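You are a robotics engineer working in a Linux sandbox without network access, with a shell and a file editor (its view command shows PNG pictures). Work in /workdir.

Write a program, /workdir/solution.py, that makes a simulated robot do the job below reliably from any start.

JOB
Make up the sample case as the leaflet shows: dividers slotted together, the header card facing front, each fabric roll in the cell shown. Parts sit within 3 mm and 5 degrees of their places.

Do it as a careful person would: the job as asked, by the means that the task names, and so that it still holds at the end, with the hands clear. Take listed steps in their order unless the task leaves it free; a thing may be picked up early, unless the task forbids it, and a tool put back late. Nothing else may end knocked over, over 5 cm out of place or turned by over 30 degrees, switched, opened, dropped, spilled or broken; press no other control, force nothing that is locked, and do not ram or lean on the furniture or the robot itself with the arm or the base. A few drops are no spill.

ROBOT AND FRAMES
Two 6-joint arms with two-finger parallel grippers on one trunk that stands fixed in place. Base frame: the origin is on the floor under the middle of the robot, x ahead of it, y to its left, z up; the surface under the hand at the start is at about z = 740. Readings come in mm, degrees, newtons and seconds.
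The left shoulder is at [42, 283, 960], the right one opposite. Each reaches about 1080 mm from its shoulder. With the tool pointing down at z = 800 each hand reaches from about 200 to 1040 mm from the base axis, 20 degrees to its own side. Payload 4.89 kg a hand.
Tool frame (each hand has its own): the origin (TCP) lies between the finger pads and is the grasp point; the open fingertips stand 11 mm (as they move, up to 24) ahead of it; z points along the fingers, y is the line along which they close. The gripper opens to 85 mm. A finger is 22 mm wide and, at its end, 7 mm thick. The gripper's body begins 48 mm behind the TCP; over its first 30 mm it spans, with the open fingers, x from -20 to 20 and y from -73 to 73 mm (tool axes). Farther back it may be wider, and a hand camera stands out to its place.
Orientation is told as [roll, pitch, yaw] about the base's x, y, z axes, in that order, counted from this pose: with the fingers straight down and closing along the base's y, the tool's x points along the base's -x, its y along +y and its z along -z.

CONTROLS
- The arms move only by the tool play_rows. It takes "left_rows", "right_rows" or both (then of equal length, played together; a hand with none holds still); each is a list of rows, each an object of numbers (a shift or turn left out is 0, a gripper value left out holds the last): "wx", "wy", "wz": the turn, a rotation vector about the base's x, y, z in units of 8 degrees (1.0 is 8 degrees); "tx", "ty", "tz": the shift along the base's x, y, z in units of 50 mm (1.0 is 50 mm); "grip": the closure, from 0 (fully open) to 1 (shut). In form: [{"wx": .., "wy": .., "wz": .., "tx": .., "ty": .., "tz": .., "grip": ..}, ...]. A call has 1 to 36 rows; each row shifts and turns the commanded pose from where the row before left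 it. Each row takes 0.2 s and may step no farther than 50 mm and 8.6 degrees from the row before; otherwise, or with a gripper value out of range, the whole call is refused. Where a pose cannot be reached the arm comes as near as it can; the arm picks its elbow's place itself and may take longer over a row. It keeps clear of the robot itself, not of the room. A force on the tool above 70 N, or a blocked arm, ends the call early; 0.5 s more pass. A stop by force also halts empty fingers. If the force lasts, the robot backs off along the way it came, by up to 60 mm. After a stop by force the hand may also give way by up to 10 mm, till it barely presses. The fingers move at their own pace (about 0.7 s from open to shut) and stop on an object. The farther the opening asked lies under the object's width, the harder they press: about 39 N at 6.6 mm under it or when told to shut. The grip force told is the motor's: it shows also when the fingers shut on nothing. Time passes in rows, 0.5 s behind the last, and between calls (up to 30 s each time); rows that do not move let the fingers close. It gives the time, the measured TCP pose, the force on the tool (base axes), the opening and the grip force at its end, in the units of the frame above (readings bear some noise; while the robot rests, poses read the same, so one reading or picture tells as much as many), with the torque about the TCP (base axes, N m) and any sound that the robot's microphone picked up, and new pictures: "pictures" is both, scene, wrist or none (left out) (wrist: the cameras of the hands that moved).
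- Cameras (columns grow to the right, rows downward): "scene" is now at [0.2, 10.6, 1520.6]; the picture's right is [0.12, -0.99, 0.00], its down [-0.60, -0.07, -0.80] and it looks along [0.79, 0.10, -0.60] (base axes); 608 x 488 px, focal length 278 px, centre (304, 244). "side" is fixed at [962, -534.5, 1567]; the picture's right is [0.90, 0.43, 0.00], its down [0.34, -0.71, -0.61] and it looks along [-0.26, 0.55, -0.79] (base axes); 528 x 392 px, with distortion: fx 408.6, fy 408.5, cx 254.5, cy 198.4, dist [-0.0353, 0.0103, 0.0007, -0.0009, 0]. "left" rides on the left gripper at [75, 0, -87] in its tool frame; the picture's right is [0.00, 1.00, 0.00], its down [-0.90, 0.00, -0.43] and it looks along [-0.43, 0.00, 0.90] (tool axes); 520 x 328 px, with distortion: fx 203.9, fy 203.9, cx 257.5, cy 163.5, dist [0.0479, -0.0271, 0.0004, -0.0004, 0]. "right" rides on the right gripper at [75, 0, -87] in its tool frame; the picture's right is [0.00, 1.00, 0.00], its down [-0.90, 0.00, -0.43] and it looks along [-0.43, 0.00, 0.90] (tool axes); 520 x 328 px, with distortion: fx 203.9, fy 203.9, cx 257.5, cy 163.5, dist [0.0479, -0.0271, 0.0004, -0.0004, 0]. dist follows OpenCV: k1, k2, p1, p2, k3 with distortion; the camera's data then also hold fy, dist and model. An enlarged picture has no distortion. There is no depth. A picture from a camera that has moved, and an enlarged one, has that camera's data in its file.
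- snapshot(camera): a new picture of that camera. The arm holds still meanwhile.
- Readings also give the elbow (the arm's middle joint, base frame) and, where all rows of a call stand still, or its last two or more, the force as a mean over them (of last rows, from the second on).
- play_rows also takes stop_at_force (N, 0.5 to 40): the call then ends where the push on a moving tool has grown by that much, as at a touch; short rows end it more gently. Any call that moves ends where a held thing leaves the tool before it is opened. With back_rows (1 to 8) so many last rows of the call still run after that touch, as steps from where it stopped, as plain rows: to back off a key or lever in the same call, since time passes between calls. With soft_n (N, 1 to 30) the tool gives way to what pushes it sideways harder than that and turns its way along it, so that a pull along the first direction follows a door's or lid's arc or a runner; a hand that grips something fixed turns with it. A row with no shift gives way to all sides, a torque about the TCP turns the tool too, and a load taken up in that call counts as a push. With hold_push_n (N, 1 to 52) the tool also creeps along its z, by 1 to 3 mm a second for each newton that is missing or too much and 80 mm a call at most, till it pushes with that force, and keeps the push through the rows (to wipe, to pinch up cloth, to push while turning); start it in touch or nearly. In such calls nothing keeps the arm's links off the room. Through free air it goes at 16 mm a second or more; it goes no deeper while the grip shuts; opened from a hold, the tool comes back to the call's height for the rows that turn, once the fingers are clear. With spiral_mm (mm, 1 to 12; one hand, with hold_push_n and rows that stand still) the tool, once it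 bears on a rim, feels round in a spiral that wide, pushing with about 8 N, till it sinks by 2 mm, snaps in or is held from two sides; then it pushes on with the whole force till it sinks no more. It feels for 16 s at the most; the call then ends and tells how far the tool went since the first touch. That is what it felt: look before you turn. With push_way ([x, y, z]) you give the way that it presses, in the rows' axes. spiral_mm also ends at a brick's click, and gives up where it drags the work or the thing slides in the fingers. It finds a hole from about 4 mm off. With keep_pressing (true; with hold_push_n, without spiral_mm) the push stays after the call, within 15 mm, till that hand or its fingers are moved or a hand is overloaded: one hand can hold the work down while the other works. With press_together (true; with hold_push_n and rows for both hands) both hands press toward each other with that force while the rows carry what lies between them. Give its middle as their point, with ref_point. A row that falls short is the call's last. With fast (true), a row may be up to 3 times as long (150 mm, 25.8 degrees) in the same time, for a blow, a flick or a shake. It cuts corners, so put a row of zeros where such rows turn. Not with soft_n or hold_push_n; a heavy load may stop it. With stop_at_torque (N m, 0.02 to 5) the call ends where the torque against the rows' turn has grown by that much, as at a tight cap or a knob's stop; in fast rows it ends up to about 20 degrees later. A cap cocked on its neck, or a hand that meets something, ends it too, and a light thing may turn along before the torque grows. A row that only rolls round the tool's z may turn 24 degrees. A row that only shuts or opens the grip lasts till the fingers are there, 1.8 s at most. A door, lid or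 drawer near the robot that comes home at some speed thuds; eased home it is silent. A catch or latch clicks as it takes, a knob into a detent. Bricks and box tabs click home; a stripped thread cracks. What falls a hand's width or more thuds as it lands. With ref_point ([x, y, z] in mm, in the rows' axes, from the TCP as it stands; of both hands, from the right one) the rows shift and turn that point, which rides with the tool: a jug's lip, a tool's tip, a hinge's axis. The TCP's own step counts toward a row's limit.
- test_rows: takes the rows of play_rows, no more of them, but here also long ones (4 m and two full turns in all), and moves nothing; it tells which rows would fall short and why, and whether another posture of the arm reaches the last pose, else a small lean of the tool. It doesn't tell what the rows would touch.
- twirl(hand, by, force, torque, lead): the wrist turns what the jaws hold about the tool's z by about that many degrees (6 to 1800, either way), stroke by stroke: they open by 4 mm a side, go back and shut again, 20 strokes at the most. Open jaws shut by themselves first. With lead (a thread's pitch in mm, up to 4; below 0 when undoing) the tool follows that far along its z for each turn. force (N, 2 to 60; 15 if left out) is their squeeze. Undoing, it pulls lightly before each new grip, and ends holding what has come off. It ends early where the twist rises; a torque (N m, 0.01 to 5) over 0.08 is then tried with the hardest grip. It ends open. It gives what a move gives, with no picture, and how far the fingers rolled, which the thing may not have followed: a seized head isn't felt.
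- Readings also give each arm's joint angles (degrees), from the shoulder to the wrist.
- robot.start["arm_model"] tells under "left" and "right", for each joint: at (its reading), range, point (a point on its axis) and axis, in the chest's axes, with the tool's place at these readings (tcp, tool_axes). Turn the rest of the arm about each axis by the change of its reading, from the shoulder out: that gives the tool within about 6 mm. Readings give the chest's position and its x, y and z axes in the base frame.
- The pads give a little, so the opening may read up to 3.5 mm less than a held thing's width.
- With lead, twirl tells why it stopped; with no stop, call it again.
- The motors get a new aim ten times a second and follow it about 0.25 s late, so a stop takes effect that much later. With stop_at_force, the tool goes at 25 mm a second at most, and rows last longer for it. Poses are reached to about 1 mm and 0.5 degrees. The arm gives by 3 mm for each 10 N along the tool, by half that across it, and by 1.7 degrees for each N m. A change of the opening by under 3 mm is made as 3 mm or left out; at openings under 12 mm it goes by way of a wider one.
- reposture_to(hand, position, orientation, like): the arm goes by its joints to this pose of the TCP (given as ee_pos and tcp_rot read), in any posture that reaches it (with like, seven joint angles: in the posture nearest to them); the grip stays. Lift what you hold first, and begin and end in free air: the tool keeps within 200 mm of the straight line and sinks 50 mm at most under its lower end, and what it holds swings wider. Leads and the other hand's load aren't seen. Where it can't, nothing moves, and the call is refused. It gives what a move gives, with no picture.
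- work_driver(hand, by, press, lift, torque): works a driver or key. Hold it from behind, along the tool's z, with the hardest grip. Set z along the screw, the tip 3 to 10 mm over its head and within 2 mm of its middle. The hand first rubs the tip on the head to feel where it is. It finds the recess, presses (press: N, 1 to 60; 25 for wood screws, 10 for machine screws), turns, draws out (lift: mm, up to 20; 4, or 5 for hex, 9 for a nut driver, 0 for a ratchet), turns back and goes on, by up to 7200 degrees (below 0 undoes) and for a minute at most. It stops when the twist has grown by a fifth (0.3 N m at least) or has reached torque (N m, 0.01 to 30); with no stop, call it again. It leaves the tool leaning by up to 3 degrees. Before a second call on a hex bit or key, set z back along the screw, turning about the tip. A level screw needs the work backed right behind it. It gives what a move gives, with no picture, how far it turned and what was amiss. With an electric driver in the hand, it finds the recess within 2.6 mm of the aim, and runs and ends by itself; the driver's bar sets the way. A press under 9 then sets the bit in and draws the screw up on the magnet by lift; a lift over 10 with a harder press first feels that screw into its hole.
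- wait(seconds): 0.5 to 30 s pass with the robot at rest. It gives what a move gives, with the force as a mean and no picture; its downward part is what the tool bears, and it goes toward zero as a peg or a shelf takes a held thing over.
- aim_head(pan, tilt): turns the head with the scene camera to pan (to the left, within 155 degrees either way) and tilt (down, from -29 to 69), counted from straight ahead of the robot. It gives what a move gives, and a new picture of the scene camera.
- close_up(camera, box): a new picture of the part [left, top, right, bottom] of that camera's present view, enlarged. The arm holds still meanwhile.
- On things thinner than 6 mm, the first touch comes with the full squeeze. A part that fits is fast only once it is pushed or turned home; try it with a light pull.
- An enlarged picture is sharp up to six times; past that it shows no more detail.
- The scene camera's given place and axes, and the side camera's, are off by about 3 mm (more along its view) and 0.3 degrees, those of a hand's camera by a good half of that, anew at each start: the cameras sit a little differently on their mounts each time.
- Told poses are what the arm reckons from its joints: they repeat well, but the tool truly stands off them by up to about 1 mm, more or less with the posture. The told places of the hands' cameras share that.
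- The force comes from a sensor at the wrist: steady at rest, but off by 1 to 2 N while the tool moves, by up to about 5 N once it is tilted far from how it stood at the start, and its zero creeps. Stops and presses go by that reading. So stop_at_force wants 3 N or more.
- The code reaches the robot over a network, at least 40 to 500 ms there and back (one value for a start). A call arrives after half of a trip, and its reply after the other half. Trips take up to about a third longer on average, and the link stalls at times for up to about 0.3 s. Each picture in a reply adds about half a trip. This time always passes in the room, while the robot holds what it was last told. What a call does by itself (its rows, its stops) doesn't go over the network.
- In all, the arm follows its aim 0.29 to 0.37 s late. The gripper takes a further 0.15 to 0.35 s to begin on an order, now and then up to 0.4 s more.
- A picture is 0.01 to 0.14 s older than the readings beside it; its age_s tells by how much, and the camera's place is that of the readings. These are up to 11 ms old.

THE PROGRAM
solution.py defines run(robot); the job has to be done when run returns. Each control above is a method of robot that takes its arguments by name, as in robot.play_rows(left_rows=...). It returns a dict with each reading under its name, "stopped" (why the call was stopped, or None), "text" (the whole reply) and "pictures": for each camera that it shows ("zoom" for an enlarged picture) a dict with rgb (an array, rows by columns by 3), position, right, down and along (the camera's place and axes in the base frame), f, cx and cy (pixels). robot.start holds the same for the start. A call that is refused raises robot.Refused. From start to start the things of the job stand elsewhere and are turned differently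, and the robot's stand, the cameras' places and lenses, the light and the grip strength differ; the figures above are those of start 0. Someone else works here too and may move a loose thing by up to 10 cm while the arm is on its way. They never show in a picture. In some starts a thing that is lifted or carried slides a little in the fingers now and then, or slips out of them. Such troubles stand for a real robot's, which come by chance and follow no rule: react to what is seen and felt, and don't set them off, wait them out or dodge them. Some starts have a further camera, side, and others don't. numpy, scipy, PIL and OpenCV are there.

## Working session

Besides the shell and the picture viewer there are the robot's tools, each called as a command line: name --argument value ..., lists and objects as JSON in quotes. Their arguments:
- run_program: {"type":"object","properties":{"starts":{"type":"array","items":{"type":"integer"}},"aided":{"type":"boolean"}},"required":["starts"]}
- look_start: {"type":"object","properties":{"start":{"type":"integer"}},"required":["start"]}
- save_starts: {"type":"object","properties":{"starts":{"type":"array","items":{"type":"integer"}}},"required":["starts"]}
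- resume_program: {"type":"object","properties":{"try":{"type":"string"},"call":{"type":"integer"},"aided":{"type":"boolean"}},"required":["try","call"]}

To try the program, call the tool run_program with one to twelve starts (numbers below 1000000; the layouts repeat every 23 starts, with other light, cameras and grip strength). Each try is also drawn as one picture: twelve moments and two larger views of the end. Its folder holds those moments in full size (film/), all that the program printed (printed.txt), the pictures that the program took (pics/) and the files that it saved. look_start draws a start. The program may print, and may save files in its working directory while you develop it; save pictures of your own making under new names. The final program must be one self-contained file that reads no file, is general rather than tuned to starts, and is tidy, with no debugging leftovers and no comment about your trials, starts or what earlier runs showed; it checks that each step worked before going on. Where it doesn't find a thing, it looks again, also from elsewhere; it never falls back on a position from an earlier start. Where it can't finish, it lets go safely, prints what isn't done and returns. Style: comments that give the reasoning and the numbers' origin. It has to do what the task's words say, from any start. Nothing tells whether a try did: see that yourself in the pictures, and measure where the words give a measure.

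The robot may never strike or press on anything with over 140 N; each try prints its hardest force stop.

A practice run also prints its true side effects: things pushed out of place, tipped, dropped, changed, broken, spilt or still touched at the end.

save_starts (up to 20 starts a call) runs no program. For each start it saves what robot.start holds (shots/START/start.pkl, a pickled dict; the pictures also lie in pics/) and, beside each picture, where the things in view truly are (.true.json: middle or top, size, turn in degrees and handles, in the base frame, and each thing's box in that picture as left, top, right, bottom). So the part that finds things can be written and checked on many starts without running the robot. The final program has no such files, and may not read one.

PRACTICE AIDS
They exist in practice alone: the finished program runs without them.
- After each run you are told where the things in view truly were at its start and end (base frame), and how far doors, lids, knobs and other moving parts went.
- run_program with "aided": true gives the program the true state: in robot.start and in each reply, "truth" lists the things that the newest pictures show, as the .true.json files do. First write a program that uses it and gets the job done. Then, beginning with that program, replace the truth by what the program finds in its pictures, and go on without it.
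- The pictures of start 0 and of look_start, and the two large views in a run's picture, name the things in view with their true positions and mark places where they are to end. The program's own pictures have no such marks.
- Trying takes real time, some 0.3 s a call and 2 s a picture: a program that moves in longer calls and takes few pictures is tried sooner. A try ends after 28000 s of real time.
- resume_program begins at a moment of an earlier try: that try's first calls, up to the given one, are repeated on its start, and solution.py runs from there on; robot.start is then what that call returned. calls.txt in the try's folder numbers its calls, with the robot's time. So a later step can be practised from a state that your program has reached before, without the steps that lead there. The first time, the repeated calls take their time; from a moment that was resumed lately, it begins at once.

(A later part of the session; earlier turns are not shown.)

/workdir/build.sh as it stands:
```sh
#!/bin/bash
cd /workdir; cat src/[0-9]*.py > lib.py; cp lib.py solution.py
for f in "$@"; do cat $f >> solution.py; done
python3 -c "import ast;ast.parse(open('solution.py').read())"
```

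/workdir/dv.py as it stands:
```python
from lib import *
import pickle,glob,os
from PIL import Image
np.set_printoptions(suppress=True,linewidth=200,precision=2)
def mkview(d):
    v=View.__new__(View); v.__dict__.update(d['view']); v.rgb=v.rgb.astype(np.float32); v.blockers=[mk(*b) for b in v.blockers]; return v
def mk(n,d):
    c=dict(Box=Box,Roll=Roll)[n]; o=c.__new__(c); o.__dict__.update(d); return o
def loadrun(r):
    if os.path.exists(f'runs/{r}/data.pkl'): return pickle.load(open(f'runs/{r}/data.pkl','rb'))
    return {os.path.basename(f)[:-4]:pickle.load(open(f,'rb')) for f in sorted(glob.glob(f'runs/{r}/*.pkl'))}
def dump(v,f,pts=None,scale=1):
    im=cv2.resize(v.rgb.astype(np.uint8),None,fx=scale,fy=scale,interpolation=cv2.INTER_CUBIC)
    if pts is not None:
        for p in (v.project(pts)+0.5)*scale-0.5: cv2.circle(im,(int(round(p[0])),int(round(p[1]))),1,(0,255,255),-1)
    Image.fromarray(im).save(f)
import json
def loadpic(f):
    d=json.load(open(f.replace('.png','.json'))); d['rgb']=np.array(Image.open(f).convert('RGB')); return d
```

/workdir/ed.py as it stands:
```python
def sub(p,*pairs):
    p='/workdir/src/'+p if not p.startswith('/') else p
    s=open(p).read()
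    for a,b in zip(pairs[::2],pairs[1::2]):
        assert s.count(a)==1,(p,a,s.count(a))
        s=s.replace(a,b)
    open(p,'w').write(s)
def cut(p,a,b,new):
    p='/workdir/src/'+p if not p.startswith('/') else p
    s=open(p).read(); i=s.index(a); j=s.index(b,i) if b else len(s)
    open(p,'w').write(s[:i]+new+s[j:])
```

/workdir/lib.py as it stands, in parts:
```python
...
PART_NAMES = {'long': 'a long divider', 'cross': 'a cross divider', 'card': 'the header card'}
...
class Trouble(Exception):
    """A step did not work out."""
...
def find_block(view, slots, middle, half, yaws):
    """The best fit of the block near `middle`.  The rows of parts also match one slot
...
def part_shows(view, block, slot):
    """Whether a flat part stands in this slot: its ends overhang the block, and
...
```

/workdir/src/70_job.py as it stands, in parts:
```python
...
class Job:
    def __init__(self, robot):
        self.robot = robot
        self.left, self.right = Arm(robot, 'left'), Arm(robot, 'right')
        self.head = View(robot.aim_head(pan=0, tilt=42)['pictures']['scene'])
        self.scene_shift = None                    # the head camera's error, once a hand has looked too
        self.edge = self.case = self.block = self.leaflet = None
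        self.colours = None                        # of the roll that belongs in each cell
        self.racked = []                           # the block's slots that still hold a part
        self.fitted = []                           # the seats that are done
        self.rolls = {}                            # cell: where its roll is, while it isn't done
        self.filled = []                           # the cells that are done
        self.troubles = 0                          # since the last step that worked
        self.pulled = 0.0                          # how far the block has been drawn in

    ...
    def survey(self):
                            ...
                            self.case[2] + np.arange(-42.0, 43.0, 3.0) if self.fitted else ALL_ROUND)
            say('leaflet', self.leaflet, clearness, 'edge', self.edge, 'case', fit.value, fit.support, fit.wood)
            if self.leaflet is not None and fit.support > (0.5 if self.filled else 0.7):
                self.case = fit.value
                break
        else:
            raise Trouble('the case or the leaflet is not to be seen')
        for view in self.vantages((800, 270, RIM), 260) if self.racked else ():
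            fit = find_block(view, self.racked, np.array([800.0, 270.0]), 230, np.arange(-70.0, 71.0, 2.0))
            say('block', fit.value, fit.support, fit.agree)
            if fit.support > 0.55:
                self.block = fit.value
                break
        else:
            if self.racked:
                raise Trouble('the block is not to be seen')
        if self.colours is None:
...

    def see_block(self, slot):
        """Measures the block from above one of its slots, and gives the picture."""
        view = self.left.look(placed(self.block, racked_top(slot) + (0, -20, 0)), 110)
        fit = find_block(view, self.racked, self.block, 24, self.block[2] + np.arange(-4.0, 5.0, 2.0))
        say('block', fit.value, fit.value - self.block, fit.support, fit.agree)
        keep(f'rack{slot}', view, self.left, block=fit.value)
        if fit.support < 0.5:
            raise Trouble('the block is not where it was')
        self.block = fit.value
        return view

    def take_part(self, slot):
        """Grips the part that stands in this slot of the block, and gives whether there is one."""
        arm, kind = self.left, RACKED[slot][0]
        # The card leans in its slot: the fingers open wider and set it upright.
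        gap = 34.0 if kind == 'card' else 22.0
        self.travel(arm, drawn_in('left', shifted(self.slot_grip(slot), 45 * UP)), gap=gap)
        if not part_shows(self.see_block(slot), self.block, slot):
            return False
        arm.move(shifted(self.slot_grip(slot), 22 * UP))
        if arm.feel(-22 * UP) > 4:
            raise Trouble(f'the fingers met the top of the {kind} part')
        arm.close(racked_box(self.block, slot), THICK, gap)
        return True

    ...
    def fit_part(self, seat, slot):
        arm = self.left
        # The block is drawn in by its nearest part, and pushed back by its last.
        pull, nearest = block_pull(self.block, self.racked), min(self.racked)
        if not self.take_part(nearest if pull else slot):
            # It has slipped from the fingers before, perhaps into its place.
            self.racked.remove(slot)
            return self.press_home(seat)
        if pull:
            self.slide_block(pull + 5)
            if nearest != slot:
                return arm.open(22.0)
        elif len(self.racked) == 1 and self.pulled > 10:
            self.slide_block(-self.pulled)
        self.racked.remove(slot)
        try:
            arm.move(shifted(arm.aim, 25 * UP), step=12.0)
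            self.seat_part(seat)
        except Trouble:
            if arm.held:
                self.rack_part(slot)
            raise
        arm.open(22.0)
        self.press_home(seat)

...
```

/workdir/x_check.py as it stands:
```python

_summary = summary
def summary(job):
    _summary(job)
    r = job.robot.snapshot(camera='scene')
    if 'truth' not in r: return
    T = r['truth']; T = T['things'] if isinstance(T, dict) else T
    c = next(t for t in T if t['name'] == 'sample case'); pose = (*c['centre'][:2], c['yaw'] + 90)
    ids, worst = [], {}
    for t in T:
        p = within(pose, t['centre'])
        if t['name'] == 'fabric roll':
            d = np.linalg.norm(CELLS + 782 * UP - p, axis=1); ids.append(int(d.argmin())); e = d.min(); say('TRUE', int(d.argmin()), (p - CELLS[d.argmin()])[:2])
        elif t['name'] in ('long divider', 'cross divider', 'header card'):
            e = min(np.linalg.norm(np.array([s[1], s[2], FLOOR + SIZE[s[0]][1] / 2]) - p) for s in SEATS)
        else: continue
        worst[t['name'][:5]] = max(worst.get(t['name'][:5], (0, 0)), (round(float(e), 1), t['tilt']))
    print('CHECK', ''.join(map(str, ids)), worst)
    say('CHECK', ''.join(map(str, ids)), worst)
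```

```bash
cd /workdir; grep -A12 "^DROP" runs/025_start98/log.txt | cut -c1-160; ls runs/025_start98/*.sav; python3 - <<'E'
from dv import *
D=loadrun('025_start98'); print(D.keys())
dump(mkview(D['seated1']),'v/0.png',None,2)
import glob
for r,s in (('022_start46',0),):
    print(os.listdir('runs/'+r))
E
cat x_pdrop.py x_pshots.py
```

```text
DROP left [768.2 -63.6 861.7  -0.3  -0.1 115.4] from [743.9 188.6 796.2] 4.2 stopped in row 10 (left hand): the held thing left the tool; the commanded pose is 
TROUBLE the left hand lost what it held
CALL 34 survey
leaflet [1021.66   46.51    4.  ] 0.92 edge 616.86 case [744.58 -54.73  25.36   1.83] 0.91 1.0
block [817.13 158.26 -24.41] 0.81 0.88
spots [0.96, 0.93, 0.93, 0.91, 0.91, 0.9, 0.9, 0.89, 0.88, 0.6, 0.59, 0.59]
rough 2 [ 710.25 -257.25  775.  ] 0.0 1.0
fallen [(array([ 632., -199.,  791.]), np.float64(0.3), np.float32(0.8)), (array([ 631., -245.,  809.]), np.float64(0.28), np.float32(0.74)), (array([ 710., -25
INSPECT 2 [ 709.63 -254.55  773.94] 0.05 0.69
CALL 40 step
block [817.09 156.16 -24.61] [-0.04 -2.1  -0.19] 0.73 0.79
see_case [745.72 -56.14  25.27   0.55] [ 1.14 -1.41 -0.09] support 0.86 275
seated long [9.04 5.92] 0.19 47 [0.32 0.84]
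runs/025_start98/state1.sav
runs/025_start98/state18.sav
runs/025_start98/state26.sav
runs/025_start98/state34.sav
runs/025_start98/state40.sav
runs/025_start98/state45.sav
runs/025_start98/state54.sav
runs/025_start98/state59.sav
runs/025_start98/state63.sav
runs/025_start98/state7.sav
runs/025_start98/state9.sav
dict_keys(["inspect'", 'inspect', "lost'", 'lost', "rack0'''", "rack0''", "rack0'", 'rack0', "seated1''", "seated1'", 'seated1'])
['rack0.pkl', 'state17.sav', 'log.txt', 'film', 'calls.txt', 'state7.sav', 'solution.py', 'head.pkl', 'seated1.pkl', 'held0.pkl', 'high.pkl', 'state23.sav', 'state27.sav', 'low.pkl', 'state1.sav', 'printed.txt', 'state56.sav', 'state48.sav', 'pics', "rack0'.pkl", 'state9.sav', 'rack1.pkl', 'film.png']

# practice only: lets a flat part go during its carry, takes pictures and ends
import random
RND = random.Random()
class Done(Exception): pass
_travel = Job.travel
WHICH = [None]
def _t(self, arm, goal, gap=None):
    if WHICH[0] is None: WHICH[0] = RND.choice(CHOICES)
    if arm.held == THICK and len(self.fitted) == WHICH[0] and arm.pose[1] > self.case[1] + 60 and not getattr(self, 'dropped', 0):
        self.dropped = 1
        play = arm.play
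        def p(poses, gap=None, **o):
            first = next(i for i, q in enumerate(poses) if np.linalg.norm((q - arm.aim)[:2]) > 5)
            fuse = max(0, first + min(RND.randrange(-2, 5), RND.randrange(-1, 5), len(poses) - first - 3))
            rows = []
            for i, pose in enumerate(poses[:fuse + 5]):
                spin = Rotation.from_matrix(tool_axes(pose) @ tool_axes(arm.aim).T).as_rotvec(degrees=True)
                row = dict(zip(('tx', 'ty', 'tz', 'wx', 'wy', 'wz'), [*(pose - arm.aim)[:3] / 50, *spin / 8]))
                if i >= fuse: row['grip'] = 1 - 17 / 85
                rows.append({a: float(b) for a, b in row.items()}); arm.aim = pose
            reply = self.robot.play_rows(left_rows=rows); arm.read(reply)
            if reply['stopped']: arm.aim = arm.pose.copy()
            arm.read(self.robot.wait(seconds=0.8)); arm.held = 0.0
            del arm.play
            say('SABOTAGE', WHICH[0], fuse - first, arm.pose)
            raise Trouble('let go')
        arm.play = p
    return _travel(self, arm, goal, gap)
Job.travel = _t
CHOICES = (0, 0, 1, 1, 3, 4, 2)
_survey = Job.survey
def _s(self):
    if not getattr(self, 'dropped', 0): return _survey(self)
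    say('CALL', self.robot.n, 'survey')
    pickle.dump(plain({k: v for k, v in self.__dict__.items() if k != 'robot'}), open(f'state{self.robot.n}.sav', 'wb'))
    kind = SEATS[len(self.fitted)][0]
    p = self.left.pose[:3] * (1, 1, 0) + 760 * UP
    for a in (self.left, self.right): self.park(a)
    truth = self.robot.snapshot(camera='scene')['truth']
    truth = truth['things'] if isinstance(truth, dict) else truth
    name = dict(long='long divider', cross='cross divider', card='header card')[kind]
    t = max([t for t in truth if t['name'] == name], key=lambda t: t['tilt'])
    print(WHICH, t)
    more = dict(truth=t, case=self.case, block=self.block, racked=self.racked, fitted=self.fitted, kind=kind, near=p)
    keep('head', next(self.vantages(p, 220)), self.left, **more)
    keep('high', self.look_down(self.left, p, 200, 1080.0), self.left, **more)
    keep('low', self.look_down(self.left, np.array(t['centre']), 120, 960.0), self.left, **more)
    raise Done()
Job.survey = _s
_run2 = run
def run(robot):
    try: _run2(robot)
    except Done: summary(None)
```

View /workdir/v/0.png

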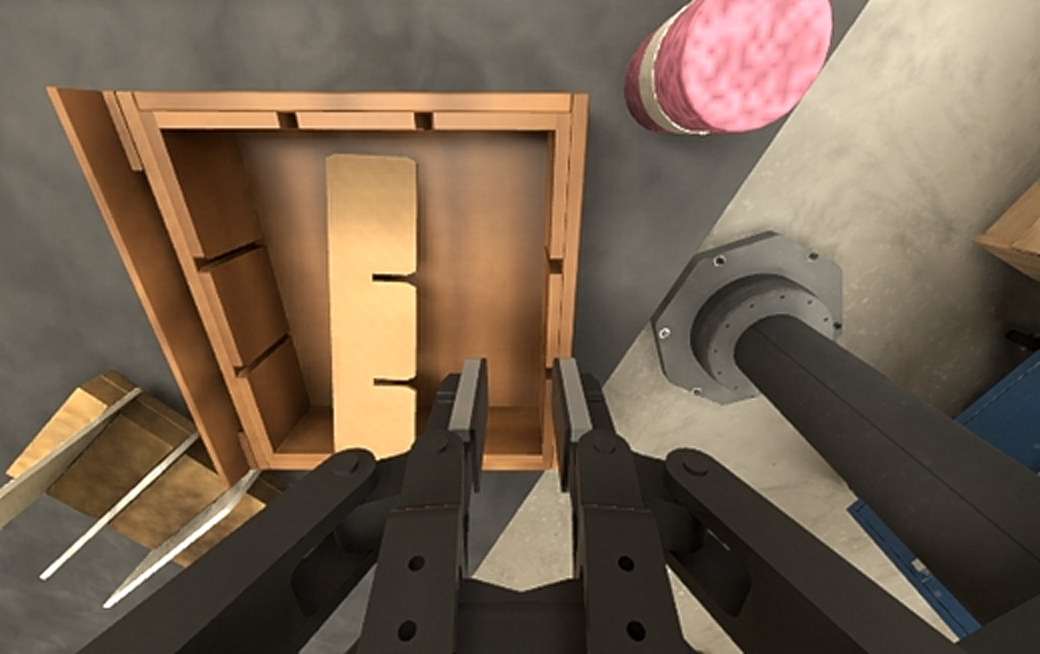

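```bash
cd /workdir; cat > /tmp/e.py <<'E'
from ed import *
sub('70_job.py','''        self.fitted = []  ''','''        self.lifted = set()                        # the slots whose part has been out of them
        self.fitted = []  ''',
'''            fit = find_block(view, self.racked, np.array([800.0, 270.0]), 230, np.arange(-70.0, 71.0, 2.0))''',
'''            fit = self.fit_block(view, np.array([800.0, 270.0]), 230, np.arange(-70.0, 71.0, 2.0))''',
'''        fit = find_block(view, self.racked, self.block, 24, ''','''        fit = self.fit_block(view, self.block, 24, ''',
'''    def see_block(self, slot):''','''    def fit_block(self, view, middle, half, yaws):
        """A part that has been lifted before may be back in its slot, or gone."""
        fillings = {tuple(self.racked), tuple(slot for slot in self.racked if slot not in self.lifted)}
        return max((find_block(view, slots, middle, half, yaws) for slots in fillings),
                   key=lambda fit: fit.support * fit.agree)

    def see_block(self, slot):''',
'''        if not part_shows(self.see_block(slot), self.block, slot):
            return False
''','''        if not part_shows(self.see_block(slot), self.block, slot):
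            if slot not in self.lifted:
                raise Trouble(f'{PART_NAMES[kind]} is not in its slot')
            return False
''','''        self.racked.remove(slot)
        try:''','''        self.racked.remove(slot)
        self.lifted.add(slot)
        try:''')
E
python3 /tmp/e.py; ./build.sh x_dbg.py x_check.py
```

```text
(no output)
```

run_program --starts '[92,100,102,103,104,105,106,107,108,109,110,111]' --aided true

```text
start 92: the program ran to its end; ended at 439 s after 295 calls; force stops 0; side effects: none; picture: runs/026_start92/film.png
truly, at the start (base frame, mm): sample case middle [789.0, -10.0, 769.0], turned -101.0 degrees; long divider middle [647.0, 182.0, 768.0], turned -57.0 degrees; cross divider middle [714.0, 226.0, 768.0], turned -57.0 degrees; long divider middle [680.0, 204.0, 768.0], turned -57.0 degrees; cross divider middle [747.0, 248.0, 768.0], turned -57.0 degrees; header card middle [778.0, 269.0, 810.0], turned -57.0 degrees; fabric roll middle [735.0, -219.0, 775.0], turned -89.0 degrees; fabric roll middle [891.0, -292.0, 775.0], turned -79.0 degrees; fabric roll middle [646.0, -127.0, 775.0], turned -95.0 degrees; fabric roll middle [831.0, -163.0, 775.0], turned -94.0 degrees; fabric roll middle [611.0, -289.0, 775.0], turned -86.0 degrees; fabric roll middle [931.0, -217.0, 775.0], turned -113.0 degrees; fabric roll middle [619.0, -230.0, 775.0], turned -87.0 degrees; fabric roll middle [683.0, -308.0, 775.0], turned 111.0 degrees; fabric roll middle [721.0, -163.0, 775.0], turned -92.0 degrees; slotted block middle [714.0, 226.0, 750.0], turned -57.0 degrees
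truly, at the end (base frame, mm): sample case middle [789.0, -9.0, 769.0], turned -101.0 degrees; long divider middle [807.0, -13.0, 767.0], turned -101.0 degrees; cross divider middle [779.0, -34.0, 767.0], turned 169.0 degrees; long divider middle [761.0, -4.0, 767.0], turned -100.0 degrees; cross divider middle [789.0, 16.0, 767.0], turned 169.0 degrees; header card middle [865.0, -22.0, 809.0], turned -101.0 degrees; fabric roll middle [838.0, 33.0, 782.0], turned -106.0 degrees; fabric roll middle [829.0, -18.0, 782.0], turned -58.0 degrees; fabric roll middle [820.0, -68.0, 782.0], turned -91.0 degrees; fabric roll middle [792.0, 42.0, 782.0], turned -83.0 degrees; fabric roll middle [784.0, -9.0, 782.0], turned -80.0 degrees; fabric roll middle [774.0, -58.0, 782.0], turned -96.0 degrees; fabric roll middle [748.0, 49.0, 782.0], turned -76.0 degrees; fabric roll middle [737.0, -1.0, 782.0], turned 131.0 degrees; fabric roll middle [727.0, -50.0, 782.0], turned -83.0 degrees
The case is made up.
CHECK 012345678 {'long ': (0.5, 0), 'cross': (1.0, 0), 'heade': (1.8, 0), 'fabri': (2.1, 0)}

start 100: the program ran to its end; ended at 476 s after 310 calls; force stops 0; side effects: none; picture: runs/026_start100/film.png
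truly, at the start (base frame, mm): sample case middle [888.0, -57.0, 769.0], turned -92.0 degrees; long divider middle [669.0, 155.0, 768.0], turned -94.0 degrees; cross divider middle [748.0, 150.0, 768.0], turned -94.0 degrees; long divider middle [708.0, 153.0, 768.0], turned -94.0 degrees; cross divider middle [788.0, 147.0, 768.0], turned -94.0 degrees; header card middle [825.0, 144.0, 810.0], turned -94.0 degrees; fabric roll middle [862.0, -279.0, 775.0], turned 156.0 degrees; fabric roll middle [1041.0, -343.0, 775.0], turned -92.0 degrees; fabric roll middle [705.0, -190.0, 775.0], turned -95.0 degrees; fabric roll middle [913.0, -213.0, 775.0], turned -87.0 degrees; fabric roll middle [716.0, -360.0, 775.0], turned -118.0 degrees; fabric roll middle [976.0, -186.0, 775.0], turned -71.0 degrees; fabric roll middle [715.0, -250.0, 775.0], turned -100.0 degrees; fabric roll middle [832.0, -367.0, 775.0], turned -61.0 degrees; fabric roll middle [817.0, -205.0, 775.0], turned -94.0 degrees; slotted block middle [748.0, 150.0, 750.0], turned -94.0 degrees
truly, at the end (base frame, mm): sample case middle [808.0, -57.0, 769.0], turned -86.0 degrees; long divider middle [827.0, -55.0, 767.0], turned -85.0 degrees; cross divider middle [805.0, -82.0, 767.0], turned -175.0 degrees; long divider middle [780.0, -59.0, 767.0], turned -86.0 degrees; cross divider middle [801.0, -32.0, 767.0], turned -176.0 degrees; header card middle [885.0, -50.0, 809.0], turned -86.0 degrees; fabric roll middle [846.0, -3.0, 782.0], turned -168.0 degrees; fabric roll middle [850.0, -53.0, 782.0], turned -52.0 degrees; fabric roll middle [853.0, -105.0, 782.0], turned -30.0 degrees; fabric roll middle [799.0, -6.0, 782.0], turned -56.0 degrees; fabric roll middle [803.0, -57.0, 782.0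], turned -79.0 degrees; fabric roll middle [807.0, -108.0, 782.0], turned -41.0 degrees; fabric roll middle [751.0, -12.0, 782.0], turned -71.0 degrees; fabric roll middle [755.0, -61.0, 782.0], turned -20.0 degrees; fabric roll middle [760.0, -112.0, 782.0], turned -66.0 degrees
The case is made up.
TROUBLE a roll is not where it was
INSPECT 6 [ 677.93 -297.76  773.36] 0.09 0.92
CHECK 012345678 {'long ': (0.9, 0), 'cross': (0.8, 0), 'heade': (1.7, 0), 'fabri': (2.7, 0)}

start 102: the program ran to its end; ended at 475 s after 296 calls; force stops 0; side effects: none; picture: runs/026_start102/film.png
truly, at the start (base frame, mm): sample case middle [821.0, 20.0, 769.0], turned -91.0 degrees; long divider middle [726.0, 236.0, 768.0], turned -89.0 degrees; cross divider middle [806.0, 237.0, 768.0], turned -89.0 degrees; long divider middle [766.0, 237.0, 768.0], turned -89.0 degrees; cross divider middle [846.0, 238.0, 768.0], turned -89.0 degrees; header card middle [884.0, 238.0, 810.0], turned -89.0 degrees; fabric roll middle [857.0, -221.0, 775.0], turned -87.0 degrees; fabric roll middle [932.0, -278.0, 775.0], turned -90.0 degrees; fabric roll middle [667.0, -62.0, 775.0], turned -14.0 degrees; fabric roll middle [985.0, -107.0, 775.0], turned 49.0 degrees; fabric roll middle [693.0, -209.0, 775.0], turned -116.0 degrees; fabric roll middle [1014.0, -178.0, 775.0], turned -121.0 degrees; fabric roll middle [734.0, -114.0, 775.0], turned 111.0 degrees; fabric roll middle [841.0, -332.0, 775.0], turned -108.0 degrees; fabric roll middle [818.0, -139.0, 775.0], turned -66.0 degrees; slotted block middle [806.0, 237.0, 750.0], turned -89.0 degrees
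truly, at the end (base frame, mm): sample case middle [821.0, 20.0, 769.0], turned -91.0 degrees; long divider middle [840.0, 20.0, 767.0], turned -91.0 degrees; cross divider middle [817.0, -5.0, 767.0], turned 179.0 degrees; long divider middle [793.0, 21.0, 767.0], turned -91.0 degrees; cross divider middle [817.0, 45.0, 767.0], turned 179.0 degrees; header card middle [899.0, 20.0, 809.0], turned -91.0 degrees; fabric roll middle [864.0, 70.0, 782.0], turned -57.0 degrees; fabric roll middle [864.0, 19.0, 782.0], turned -60.0 degrees; fabric roll middle [862.0, -32.0, 782.0], turned -6.0 degrees; fabric roll middle [816.0, 71.0, 782.0], turned 70.0 degrees; fabric roll middle [816.0, 19.0, 782.0], turned -96.0 degrees; fabric roll middle [815.0, -32.0, 782.0], turned -97.0 degrees; fabric roll middle [770.0, 71.0, 782.0], turned 126.0 degrees; fabric roll middle [768.0, 21.0, 782.0], turned -76.0 degrees; fabric roll middle [769.0, -31.0, 782.0], turned -48.0 degrees
The case is made up.
TROUBLE a roll is not where it was
INSPECT 0 [ 934.81 -175.46  773.32] 0.07 0.92
CHECK 012345678 {'long ': (0.7, 0), 'cross': (1.5, 0), 'heade': (1.8, 0), 'fabri': (1.3, 0)}

start 103: the program ran to its end; ended at 572 s after 312 calls; force stops 0; side effects: none; picture: runs/026_start103/film.png
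truly, at the start (base frame, mm): sample case middle [768.0, 19.0, 769.0], turned -97.0 degrees; long divider middle [588.0, 241.0, 768.0], turned -87.0 degrees; cross divider middle [668.0, 245.0, 768.0], turned -87.0 degrees; long divider middle [628.0, 243.0, 768.0], turned -87.0 degrees; cross divider middle [708.0, 247.0, 768.0], turned -87.0 degrees; header card middle [745.0, 249.0, 810.0], turned -87.0 degrees; fabric roll middle [747.0, -197.0, 775.0], turned 164.0 degrees; fabric roll middle [865.0, -306.0, 775.0], turned -117.0 degrees; fabric roll middle [609.0, -120.0, 775.0], turned -109.0 degrees; fabric roll middle [838.0, -138.0, 775.0], turned -88.0 degrees; fabric roll middle [593.0, -285.0, 775.0], turned -100.0 degrees; fabric roll middle [828.0, -208.0, 775.0], turned -94.0 degrees; fabric roll middle [588.0, -207.0, 775.0], turned -102.0 degrees; fabric roll middle [672.0, -300.0, 775.0], turned -99.0 degrees; fabric roll middle [766.0, -127.0, 775.0], turned 31.0 degrees; slotted block middle [668.0, 245.0, 750.0], turned -87.0 degrees
truly, at the end (base frame, mm): sample case middle [768.0, 19.0, 769.0], turned -97.0 degrees; long divider middle [787.0, 16.0, 767.0], turned -97.0 degrees; cross divider middle [761.0, -6.0, 767.0], turned 173.0 degrees; long divider middle [740.0, 23.0, 767.0], turned -97.0 degrees; cross divider middle [767.0, 45.0, 767.0], turned 173.0 degrees; header card middle [845.0, 10.0, 809.0], turned -97.0 degrees; fabric roll middle [817.0, 64.0, 782.0], turned -175.0 degrees; fabric roll middle [810.0, 12.0, 782.0], turned -93.0 degrees; fabric roll middle [803.0, -37.0, 782.0], turned -105.0 degrees; fabric roll middle [769.0, 69.0, 782.0], turned -75.0 degrees; fabric roll middle [764.0, 19.0, 782.0], turned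 -82.0 degrees; fabric roll middle [756.0, -31.0, 782.0], turned -76.0 degrees; fabric roll middle [723.0, 76.0, 782.0], turned -92.0 degrees; fabric roll middle [717.0, 25.0, 782.0], turned -77.0 degrees; fabric roll middle [711.0, -27.0, 782.0], turned 42.0 degrees
The case is made up.
DROP left [682.3 207.7 871.6   0.1  -0.2  76.1] from [668.4 251.9 795.3] 3.6 stopped in row 5 (left hand): the held thing left the tool; the commanded pose is now the mea
TROUBLE the left hand lost what it held
TROUBLE a roll is not where it was
INSPECT 0 [ 746.71 -262.39  773.14] 0.09 0.93
CHECK 012345678 {'long ': (1.0, 0), 'cross': (1.1, 0), 'heade': (0.9, 0), 'fabri': (1.9, 0)}

start 104: the program ran to its end; ended at 570 s after 302 calls; force stops 0; side effects: none; picture: runs/026_start104/film.png
truly, at the start (base frame, mm): sample case middle [855.0, -25.0, 769.0], turned -95.0 degrees; long divider middle [793.0, 187.0, 768.0], turned -103.0 degrees; cross divider middle [871.0, 170.0, 768.0], turned -103.0 degrees; long divider middle [832.0, 178.0, 768.0], turned -103.0 degrees; cross divider middle [910.0, 161.0, 768.0], turned -103.0 degrees; header card middle [946.0, 153.0, 810.0], turned -103.0 degrees; fabric roll middle [867.0, -258.0, 775.0], turned 93.0 degrees; fabric roll middle [1004.0, -248.0, 775.0], turned -118.0 degrees; fabric roll middle [777.0, -179.0, 775.0], turned -110.0 degrees; fabric roll middle [931.0, -165.0, 775.0], turned -91.0 degrees; fabric roll middle [721.0, -308.0, 775.0], turned -72.0 degrees; fabric roll middle [936.0, -265.0, 775.0], turned -79.0 degrees; fabric roll middle [702.0, -213.0, 775.0], turned 128.0 degrees; fabric roll middle [964.0, -355.0, 775.0], turned -57.0 degrees; fabric roll middle [850.0, -158.0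, 775.0], turned -95.0 degrees
truly, at the end (base frame, mm): sample case middle [815.0, -33.0, 769.0], turned -83.0 degrees; long divider middle [834.0, -31.0, 767.0], turned -83.0 degrees; cross divider middle [814.0, -59.0, 767.0], turned -173.0 degrees; long divider middle [787.0, -37.0, 767.0], turned -83.0 degrees; cross divider middle [808.0, -8.0, 767.0], turned -173.0 degrees; header card middle [892.0, -23.0, 809.0], turned -83.0 degrees; fabric roll middle [850.0, 22.0, 782.0], turned 129.0 degrees; fabric roll middle [857.0, -29.0, 782.0], turned -81.0 degrees; fabric roll middle [863.0, -79.0, 782.0], turned -82.0 degrees; fabric roll middle [804.0, 17.0, 782.0], turned -60.0 degrees; fabric roll middle [809.0, -35.0, 782.0], turned -35.0 degrees; fabric roll middle [817.0, -85.0, 782.0], turned -42.0 degrees; fabric roll middle [758.0, 10.0, 782.0], turned 157.0 degrees; fabric roll middle [764.0, -40.0, 782.0], turned -14.0 degrees; fabric roll middle [770.0, -91.0, 782.0], turned -66.0 degrees
The case is made up.
CHECK 012345678 {'long ': (0.7, 0), 'cross': (1.1, 0), 'heade': (1.0, 0), 'fabri': (1.7, 0)}

start 105: the program ran to its end; ended at 535 s after 307 calls; force stops 0; side effects: none; picture: runs/026_start105/film.png
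truly, at the start (base frame, mm): sample case middle [823.0, 11.0, 769.0], turned -84.0 degrees; long divider middle [748.0, 224.0, 768.0], turned -105.0 degrees; cross divider middle [825.0, 203.0, 768.0], turned -105.0 degrees; long divider middle [787.0, 213.0, 768.0], turned -105.0 degrees; cross divider middle [864.0, 192.0, 768.0], turned -105.0 degrees; header card middle [900.0, 183.0, 810.0], turned -105.0 degrees; fabric roll middle [865.0, -230.0, 775.0], turned -86.0 degrees; fabric roll middle [1041.0, -216.0, 775.0], turned -111.0 degrees; fabric roll middle [772.0, -146.0, 775.0], turned -173.0 degrees; fabric roll middle [973.0, -70.0, 775.0], turned 12.0 degrees; fabric roll middle [750.0, -330.0, 775.0], turned 3.0 degrees; fabric roll middle [927.0, -236.0, 775.0], turned -76.0 degrees; fabric roll middle [706.0, -141.0, 775.0], turned -125.0 degrees; fabric roll middle [839.0, -330.0, 775.0], turned -128.0 degrees; fabric roll middle [927.0, -152.0, 775.0], turned -66.0 degrees; slotted block middle [825.0, 203.0, 750.0], turned -105.0 degrees
truly, at the end (base frame, mm): sample case middle [823.0, 12.0, 769.0], turned -84.0 degrees; long divider middle [842.0, 14.0, 767.0], turned -84.0 degrees; cross divider middle [821.0, -14.0, 767.0], turned -173.0 degrees; long divider middle [795.0, 9.0, 767.0], turned -84.0 degrees; cross divider middle [816.0, 37.0, 767.0], turned -174.0 degrees; header card middle [900.0, 22.0, 809.0], turned -84.0 degrees; fabric roll middle [858.0, 66.0, 782.0], turned -52.0 degrees; fabric roll middle [865.0, 17.0, 782.0], turned -77.0 degrees; fabric roll middle [870.0, -34.0, 782.0], turned -148.0 degrees; fabric roll middle [812.0, 62.0, 782.0], turned 4.0 degrees; fabric roll middle [818.0, 11.0, 782.0], turned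 42.0 degrees; fabric roll middle [824.0, -39.0, 782.0], turned -41.0 degrees; fabric roll middle [765.0, 56.0, 782.0], turned -102.0 degrees; fabric roll middle [771.0, 5.0, 782.0], turned -88.0 degrees; fabric roll middle [777.0, -44.0, 782.0], turned -37.0 degrees
The case is made up.
DROP right [852.4 -85.5 905.3   0.  -27.6  30. ] from [ 853.3 -232.2  814.9] 3.3 stopped in row 7 (right hand): the held thing left the tool; the commanded pose is now th
TROUBLE the right hand lost what it held
INSPECT 0 [ 864.62 -158.8   773.27] 0.12 0.93
CHECK 012345678 {'long ': (0.6, 0), 'cross': (0.7, 0), 'heade': (2.1, 0), 'fabri': (1.8, 0)}

start 106: the program ran to its end; ended at 236 s after 109 calls; force stops 0; side effects: none; picture: runs/026_start106/film.png
truly, at the start (base frame, mm): sample case middle [874.0, 62.0, 769.0], turned -108.0 degrees; long divider middle [808.0, 276.0, 768.0], turned -97.0 degrees; cross divider middle [887.0, 266.0, 768.0], turned -97.0 degrees; long divider middle [848.0, 271.0, 768.0], turned -97.0 degrees; cross divider middle [927.0, 260.0, 768.0], turned -97.0 degrees; header card middle [964.0, 256.0, 810.0], turned -97.0 degrees; fabric roll middle [859.0, -169.0, 775.0], turned -128.0 degrees; fabric roll middle [826.0, -314.0, 775.0], turned 25.0 degrees; fabric roll middle [722.0, -16.0, 775.0], turned -125.0 degrees; fabric roll middle [974.0, -87.0, 775.0], turned -95.0 degrees; fabric roll middle [672.0, -144.0, 775.0], turned -76.0 degrees; fabric roll middle [950.0, -190.0, 775.0], turned -123.0 degrees; fabric roll middle [773.0, -175.0, 775.0], turned -90.0 degrees; fabric roll middle [748.0, -267.0, 775.0], turned -79.0 degrees; fabric roll middle [790.0, -90.0, 775.0], turned -106.0 degrees; slotted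 block middle [887.0, 266.0, 750.0], turned -97.0 degrees
truly, at the end (base frame, mm): sample case middle [850.0, 53.0, 769.0], turned -85.0 degrees; long divider middle [868.0, 55.0, 767.0], turned -85.0 degrees; cross divider middle [864.0, 268.0, 768.0], turned -98.0 degrees; long divider middle [839.0, 70.0, 771.0], turned -85.0 degrees; cross divider middle [904.0, 263.0, 768.0], turned -98.0 degrees; header card middle [938.0, 258.0, 810.0], turned -98.0 degrees; fabric roll middle [859.0, -169.0, 775.0], turned -128.0 degrees; fabric roll middle [826.0, -314.0, 775.0], turned 25.0 degrees; fabric roll middle [722.0, -16.0, 775.0], turned -125.0 degrees; fabric roll middle [974.0, -87.0, 775.0], turned -95.0 degrees; fabric roll middle [672.0, -144.0, 775.0], turned -76.0 degrees; fabric roll middle [950.0, -190.0, 775.0], turned -123.0 degrees; fabric roll middle [773.0, -175.0, 775.0], turned -90.0 degrees; fabric roll middle [748.0, -267.0, 775.0], turned -79.0 degrees; fabric roll middle [790.0, -90.0, 775.0], turned -106.0 degrees
Stopped, as the long part is not in its place.  Not done: a long divider, the header card, a cross divider, a cross divider, the roll for row 1 column 1, the roll for row 1 column 2, the roll for row 1 column 3, the roll for row 2 column 1, the roll for row 2 column 2, the roll for row 2 column 3, the roll for row 3 column 1, the roll for row 3 column 2, the roll for row 3 column 3.
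PRESSED long [-4.98 43.64] 34.5 [-0.2 -0.9  2.5] 0.0
PRESSED long [-4.85 43.83] 34.11 [-1.  -0.6  2.2] 0.0
PRESSED long [-4.86 43.61] 33.95 [-0.6 -1.1  2. ] 0.0
TROUBLE the long part is not in its place
TROUBLE the long part is not in its place
INSPECT 5 [ 951.82 -189.22  774.89] 0.09 0.96
TROUBLE the long part is not in its place
TROUBLE the long part is not in its place
CHECK 588282888 {'long ': (9.7, 90), 'cross': (194.9, 0), 'heade': (198.6, 5), 'fabri': (312.6, 0)}

start 107: the program ran to its end; ended at 455 s after 304 calls; force stops 0; side effects: none; picture: runs/026_start107/film.png
truly, at the start (base frame, mm): sample case middle [795.0, 113.0, 769.0], turned -92.0 degrees; long divider middle [716.0, 313.0, 768.0], turned -87.0 degrees; cross divider middle [796.0, 317.0, 768.0], turned -87.0 degrees; long divider middle [756.0, 315.0, 768.0], turned -87.0 degrees; cross divider middle [836.0, 319.0, 768.0], turned -87.0 degrees; header card middle [873.0, 320.0, 810.0], turned -87.0 degrees; fabric roll middle [766.0, -127.0, 775.0], turned -61.0 degrees; fabric roll middle [857.0, -193.0, 775.0], turned -101.0 degrees; fabric roll middle [674.0, -53.0, 775.0], turned -106.0 degrees; fabric roll middle [837.0, -20.0, 775.0], turned -158.0 degrees; fabric roll middle [584.0, -73.0, 775.0], turned -111.0 degrees; fabric roll middle [834.0, -83.0, 775.0], turned 4.0 degrees; fabric roll middle [557.0, 4.0, 775.0], turned -92.0 degrees; fabric roll middle [652.0, -178.0, 775.0], turned -62.0 degrees; fabric roll middle [757.0, -15.0, 775.0], turned -97.0 degrees; slotted block middle [796.0, 317.0, 750.0], turned -87.0 degrees
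truly, at the end (base frame, mm): sample case middle [796.0, 114.0, 769.0], turned -91.0 degrees; long divider middle [814.0, 114.0, 767.0], turned -91.0 degrees; cross divider middle [790.0, 88.0, 767.0], turned 179.0 degrees; long divider middle [767.0, 115.0, 767.0], turned -91.0 degrees; cross divider middle [792.0, 139.0, 767.0], turned 179.0 degrees; header card middle [873.0, 114.0, 809.0], turned -91.0 degrees; fabric roll middle [838.0, 164.0, 782.0], turned -44.0 degrees; fabric roll middle [837.0, 112.0, 782.0], turned -78.0 degrees; fabric roll middle [837.0, 62.0, 782.0], turned -98.0 degrees; fabric roll middle [791.0, 165.0, 782.0], turned -175.0 degrees; fabric roll middle [790.0, 113.0, 782.0], turned -105.0 degrees; fabric roll middle [789.0, 63.0, 782.0], turned 20.0 degrees; fabric roll middle [744.0, 165.0, 782.0], turned -93.0 degrees; fabric roll middle [743.0, 114.0, 782.0], turned -45.0 degrees; fabric roll middle [743.0, 62.0, 782.0], turned -88.0 degrees
The case is made up.
CHECK 012345678 {'long ': (0.7, 0), 'cross': (0.8, 0), 'heade': (1.4, 0), 'fabri': (1.9, 0)}

start 108: the program ran to its end; ended at 462 s after 305 calls; force stops 0; side effects: none; picture: runs/026_start108/film.png
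truly, at the start (base frame, mm): sample case middle [851.0, 157.0, 769.0], turned -105.0 degrees; long divider middle [676.0, 355.0, 768.0], turned -63.0 degrees; cross divider middle [747.0, 392.0, 768.0], turned -63.0 degrees; long divider middle [711.0, 374.0, 768.0], turned -63.0 degrees; cross divider middle [783.0, 410.0, 768.0], turned -63.0 degrees; header card middle [816.0, 427.0, 810.0], turned -63.0 degrees; fabric roll middle [794.0, -84.0, 775.0], turned -97.0 degrees; fabric roll middle [931.0, -142.0, 775.0], turned 155.0 degrees; fabric roll middle [687.0, 76.0, 775.0], turned -109.0 degrees; fabric roll middle [894.0, -1.0, 775.0], turned -90.0 degrees; fabric roll middle [713.0, -157.0, 775.0], turned -97.0 degrees; fabric roll middle [897.0, -66.0, 775.0], turned -65.0 degrees; fabric roll middle [617.0, 17.0, 775.0], turned -63.0 degrees; fabric roll middle [791.0, -171.0, 775.0], turned 131.0 degrees; fabric roll middle [738.0, -17.0, 775.0], turned 104.0 degrees; slotted block middle [747.0, 392.0, 750.0], turned -63.0 degrees
truly, at the end (base frame, mm): sample case middle [829.0, 148.0, 769.0], turned -88.0 degrees; long divider middle [847.0, 149.0, 767.0], turned -88.0 degrees; cross divider middle [825.0, 122.0, 767.0], turned -178.0 degrees; long divider middle [800.0, 147.0, 767.0], turned -88.0 degrees; cross divider middle [823.0, 173.0, 767.0], turned -178.0 degrees; header card middle [906.0, 152.0, 809.0], turned -88.0 degrees; fabric roll middle [868.0, 200.0, 782.0], turned -79.0 degrees; fabric roll middle [870.0, 149.0, 782.0], turned 180.0 degrees; fabric roll middle [872.0, 98.0, 782.0], turned -106.0 degrees; fabric roll middle [821.0, 199.0, 782.0], turned -104.0 degrees; fabric roll middle [823.0, 146.0, 782.0], turned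 -76.0 degrees; fabric roll middle [826.0, 96.0, 782.0], turned -47.0 degrees; fabric roll middle [774.0, 196.0, 782.0], turned -58.0 degrees; fabric roll middle [776.0, 145.0, 782.0], turned 155.0 degrees; fabric roll middle [778.0, 94.0, 782.0], turned 116.0 degrees
The case is made up.
CHECK 012345678 {'long ': (0.6, 0), 'cross': (0.4, 0), 'heade': (1.4, 0), 'fabri': (2.1, 0)}

start 109: the program ran to its end; ended at 456 s after 300 calls; force stops 0; side effects: none; picture: runs/026_start109/film.png
truly, at the start (base frame, mm): sample case middle [824.0, -31.0, 769.0], turned -83.0 degrees; long divider middle [782.0, 164.0, 768.0], turned -77.0 degrees; cross divider middle [860.0, 182.0, 768.0], turned -77.0 degrees; long divider middle [821.0, 173.0, 768.0], turned -77.0 degrees; cross divider middle [899.0, 191.0, 768.0], turned -77.0 degrees; header card middle [935.0, 199.0, 810.0], turned -77.0 degrees; fabric roll middle [857.0, -265.0, 775.0], turned -99.0 degrees; fabric roll middle [930.0, -386.0, 775.0], turned -93.0 degrees; fabric roll middle [687.0, -123.0, 775.0], turned -84.0 degrees; fabric roll middle [968.0, -166.0, 775.0], turned -73.0 degrees; fabric roll middle [713.0, -261.0, 775.0], turned -85.0 degrees; fabric roll middle [953.0, -248.0, 775.0], turned 101.0 degrees; fabric roll middle [764.0, -192.0, 775.0], turned -62.0 degrees; fabric roll middle [866.0, -331.0, 775.0], turned -92.0 degrees; fabric roll middle [897.0, -183.0, 775.0], turned -79.0 degrees
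truly, at the end (base frame, mm): sample case middle [824.0, -31.0, 769.0], turned -83.0 degrees; long divider middle [843.0, -29.0, 767.0], turned -83.0 degrees; cross divider middle [823.0, -57.0, 767.0], turned -173.0 degrees; long divider middle [796.0, -34.0, 767.0], turned -83.0 degrees; cross divider middle [816.0, -6.0, 767.0], turned -172.0 degrees; header card middle [901.0, -20.0, 809.0], turned -83.0 degrees; fabric roll middle [860.0, 25.0, 782.0], turned -73.0 degrees; fabric roll middle [866.0, -26.0, 782.0], turned -49.0 degrees; fabric roll middle [873.0, -77.0, 782.0], turned -62.0 degrees; fabric roll middle [813.0, 19.0, 782.0], turned -41.0 degrees; fabric roll middle [819.0, -32.0, 782.0], turned -52.0 degrees; fabric roll middle [826.0, -83.0, 782.0], turned 137.0 degrees; fabric roll middle [766.0, 12.0, 782.0], turned -33.0 degrees; fabric roll middle [772.0, -39.0, 782.0], turned -51.0 degrees; fabric roll middle [780.0, -88.0, 782.0], turned -48.0 degrees
The case is made up.
TROUBLE the right fingers closed to 0 mm, not 40
INSPECT 0 [ 791.31 -263.18  773.46] 0.07 0.94
CHECK 012345678 {'long ': (0.7, 0), 'cross': (0.9, 0), 'heade': (1.8, 0), 'fabri': (1.7, 0)}

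start 110: the program ran to its end; ended at 499 s after 318 calls; force stops 0; side effects: none; picture: runs/026_start110/film.png
truly, at the start (base frame, mm): sample case middle [843.0, 126.0, 769.0], turned 93.0 degrees; long divider middle [795.0, 342.0, 768.0], turned -97.0 degrees; cross divider middle [875.0, 332.0, 768.0], turned -97.0 degrees; long divider middle [835.0, 337.0, 768.0], turned -97.0 degrees; cross divider middle [914.0, 328.0, 768.0], turned -97.0 degrees; header card middle [951.0, 323.0, 810.0], turned -97.0 degrees; fabric roll middle [796.0, -132.0, 775.0], turned 13.0 degrees; fabric roll middle [892.0, -210.0, 775.0], turned -67.0 degrees; fabric roll middle [636.0, 85.0, 775.0], turned -119.0 degrees; fabric roll middle [912.0, -41.0, 775.0], turned -132.0 degrees; fabric roll middle [634.0, -56.0, 775.0], turned -107.0 degrees; fabric roll middle [889.0, -132.0, 775.0], turned -127.0 degrees; fabric roll middle [705.0, -88.0, 775.0], turned -90.0 degrees; fabric roll middle [803.0, -219.0, 775.0], turned -123.0 degrees; fabric roll middle [832.0, -26.0, 775.0], turned -87.0 degrees; slotted block middle [875.0, 332.0, 750.0], turned -97.0 degrees
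truly, at the end (base frame, mm): sample case middle [783.0, 110.0, 769.0], turned -68.0 degrees; long divider middle [800.0, 117.0, 767.0], turned -68.0 degrees; cross divider middle [788.0, 84.0, 767.0], turned -158.0 degrees; long divider middle [756.0, 99.0, 767.0], turned -68.0 degrees; cross divider middle [768.0, 132.0, 767.0], turned -158.0 degrees; header card middle [854.0, 139.0, 809.0], turned -68.0 degrees; fabric roll middle [802.0, 173.0, 782.0], turned 54.0 degrees; fabric roll middle [821.0, 126.0, 782.0], turned -19.0 degrees; fabric roll middle [840.0, 78.0, 782.0], turned -99.0 degrees; fabric roll middle [757.0, 155.0, 782.0], turned -94.0 degrees; fabric roll middle [778.0, 108.0, 782.0], turned -73.0 degrees; fabric roll middle [798.0, 60.0, 782.0], turned -84.0 degrees; fabric roll middle [715.0, 137.0, 782.0], turned -55.0 degrees; fabric roll middle [734.0, 89.0, 782.0], turned -76.0 degrees; fabric roll middle [754.0, 42.0, 782.0], turned -52.0 degrees
The case is made up.
DROP right [656.2 -28.1 901.8   0.2 -27.6  38.6] from [625.  -62.  813.8] 2.6 stopped in row 4 (right hand): the held thing left the tool; the commanded pose is now the m
TROUBLE the right hand lost what it held
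INSPECT 4 [634.8  -54.89 771.19] 0.15 0.9
CHECK 012345678 {'long ': (0.7, 0), 'cross': (0.8, 0), 'heade': (0.7, 0), 'fabri': (2.3, 0)}

start 111: the program ran to its end; ended at 462 s after 292 calls; force stops 0; side effects: none; picture: runs/026_start111/film.png
truly, at the start (base frame, mm): sample case middle [831.0, 51.0, 769.0], turned -98.0 degrees; long divider middle [663.0, 281.0, 768.0], turned -96.0 degrees; cross divider middle [742.0, 272.0, 768.0], turned -96.0 degrees; long divider middle [703.0, 276.0, 768.0], turned -96.0 degrees; cross divider middle [782.0, 267.0, 768.0], turned -96.0 degrees; header card middle [819.0, 263.0, 810.0], turned -96.0 degrees; fabric roll middle [849.0, -173.0, 775.0], turned -76.0 degrees; fabric roll middle [991.0, -266.0, 775.0], turned -74.0 degrees; fabric roll middle [721.0, -111.0, 775.0], turned -97.0 degrees; fabric roll middle [990.0, -14.0, 775.0], turned -108.0 degrees; fabric roll middle [745.0, -242.0, 775.0], turned -122.0 degrees; fabric roll middle [934.0, -136.0, 775.0], turned -89.0 degrees; fabric roll middle [780.0, -117.0, 775.0], turned -88.0 degrees; fabric roll middle [867.0, -275.0, 775.0], turned 0.0 degrees; fabric roll middle [842.0, -110.0, 775.0], turned -93.0 degrees; slotted block middle [742.0, 272.0, 750.0], turned -96.0 degrees
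truly, at the end (base frame, mm): sample case middle [833.0, 51.0, 769.0], turned -86.0 degrees; long divider middle [852.0, 52.0, 767.0], turned -86.0 degrees; cross divider middle [831.0, 25.0, 767.0], turned -176.0 degrees; long divider middle [805.0, 49.0, 767.0], turned -86.0 degrees; cross divider middle [826.0, 76.0, 767.0], turned -176.0 degrees; header card middle [910.0, 58.0, 809.0], turned -86.0 degrees; fabric roll middle [872.0, 104.0, 782.0], turned -59.0 degrees; fabric roll middle [875.0, 54.0, 782.0], turned -38.0 degrees; fabric roll middle [878.0, 3.0, 782.0], turned -75.0 degrees; fabric roll middle [825.0, 101.0, 782.0], turned -68.0 degrees; fabric roll middle [829.0, 51.0, 782.0], turned -92.0 degrees; fabric roll middle [831.0, -1.0, 782.0], turned -56.0 degrees; fabric roll middle [777.0, 97.0, 782.0], turned -67.0 degrees; fabric roll middle [781.0, 47.0, 782.0], turned 34.0 degrees; fabric roll middle [784.0, -4.0, 782.0], turned -71.0 degrees
The case is made up.
CHECK 012345678 {'long ': (0.6, 0), 'cross': (1.2, 0), 'heade': (1.7, 0), 'fabri': (1.4, 0)}
```

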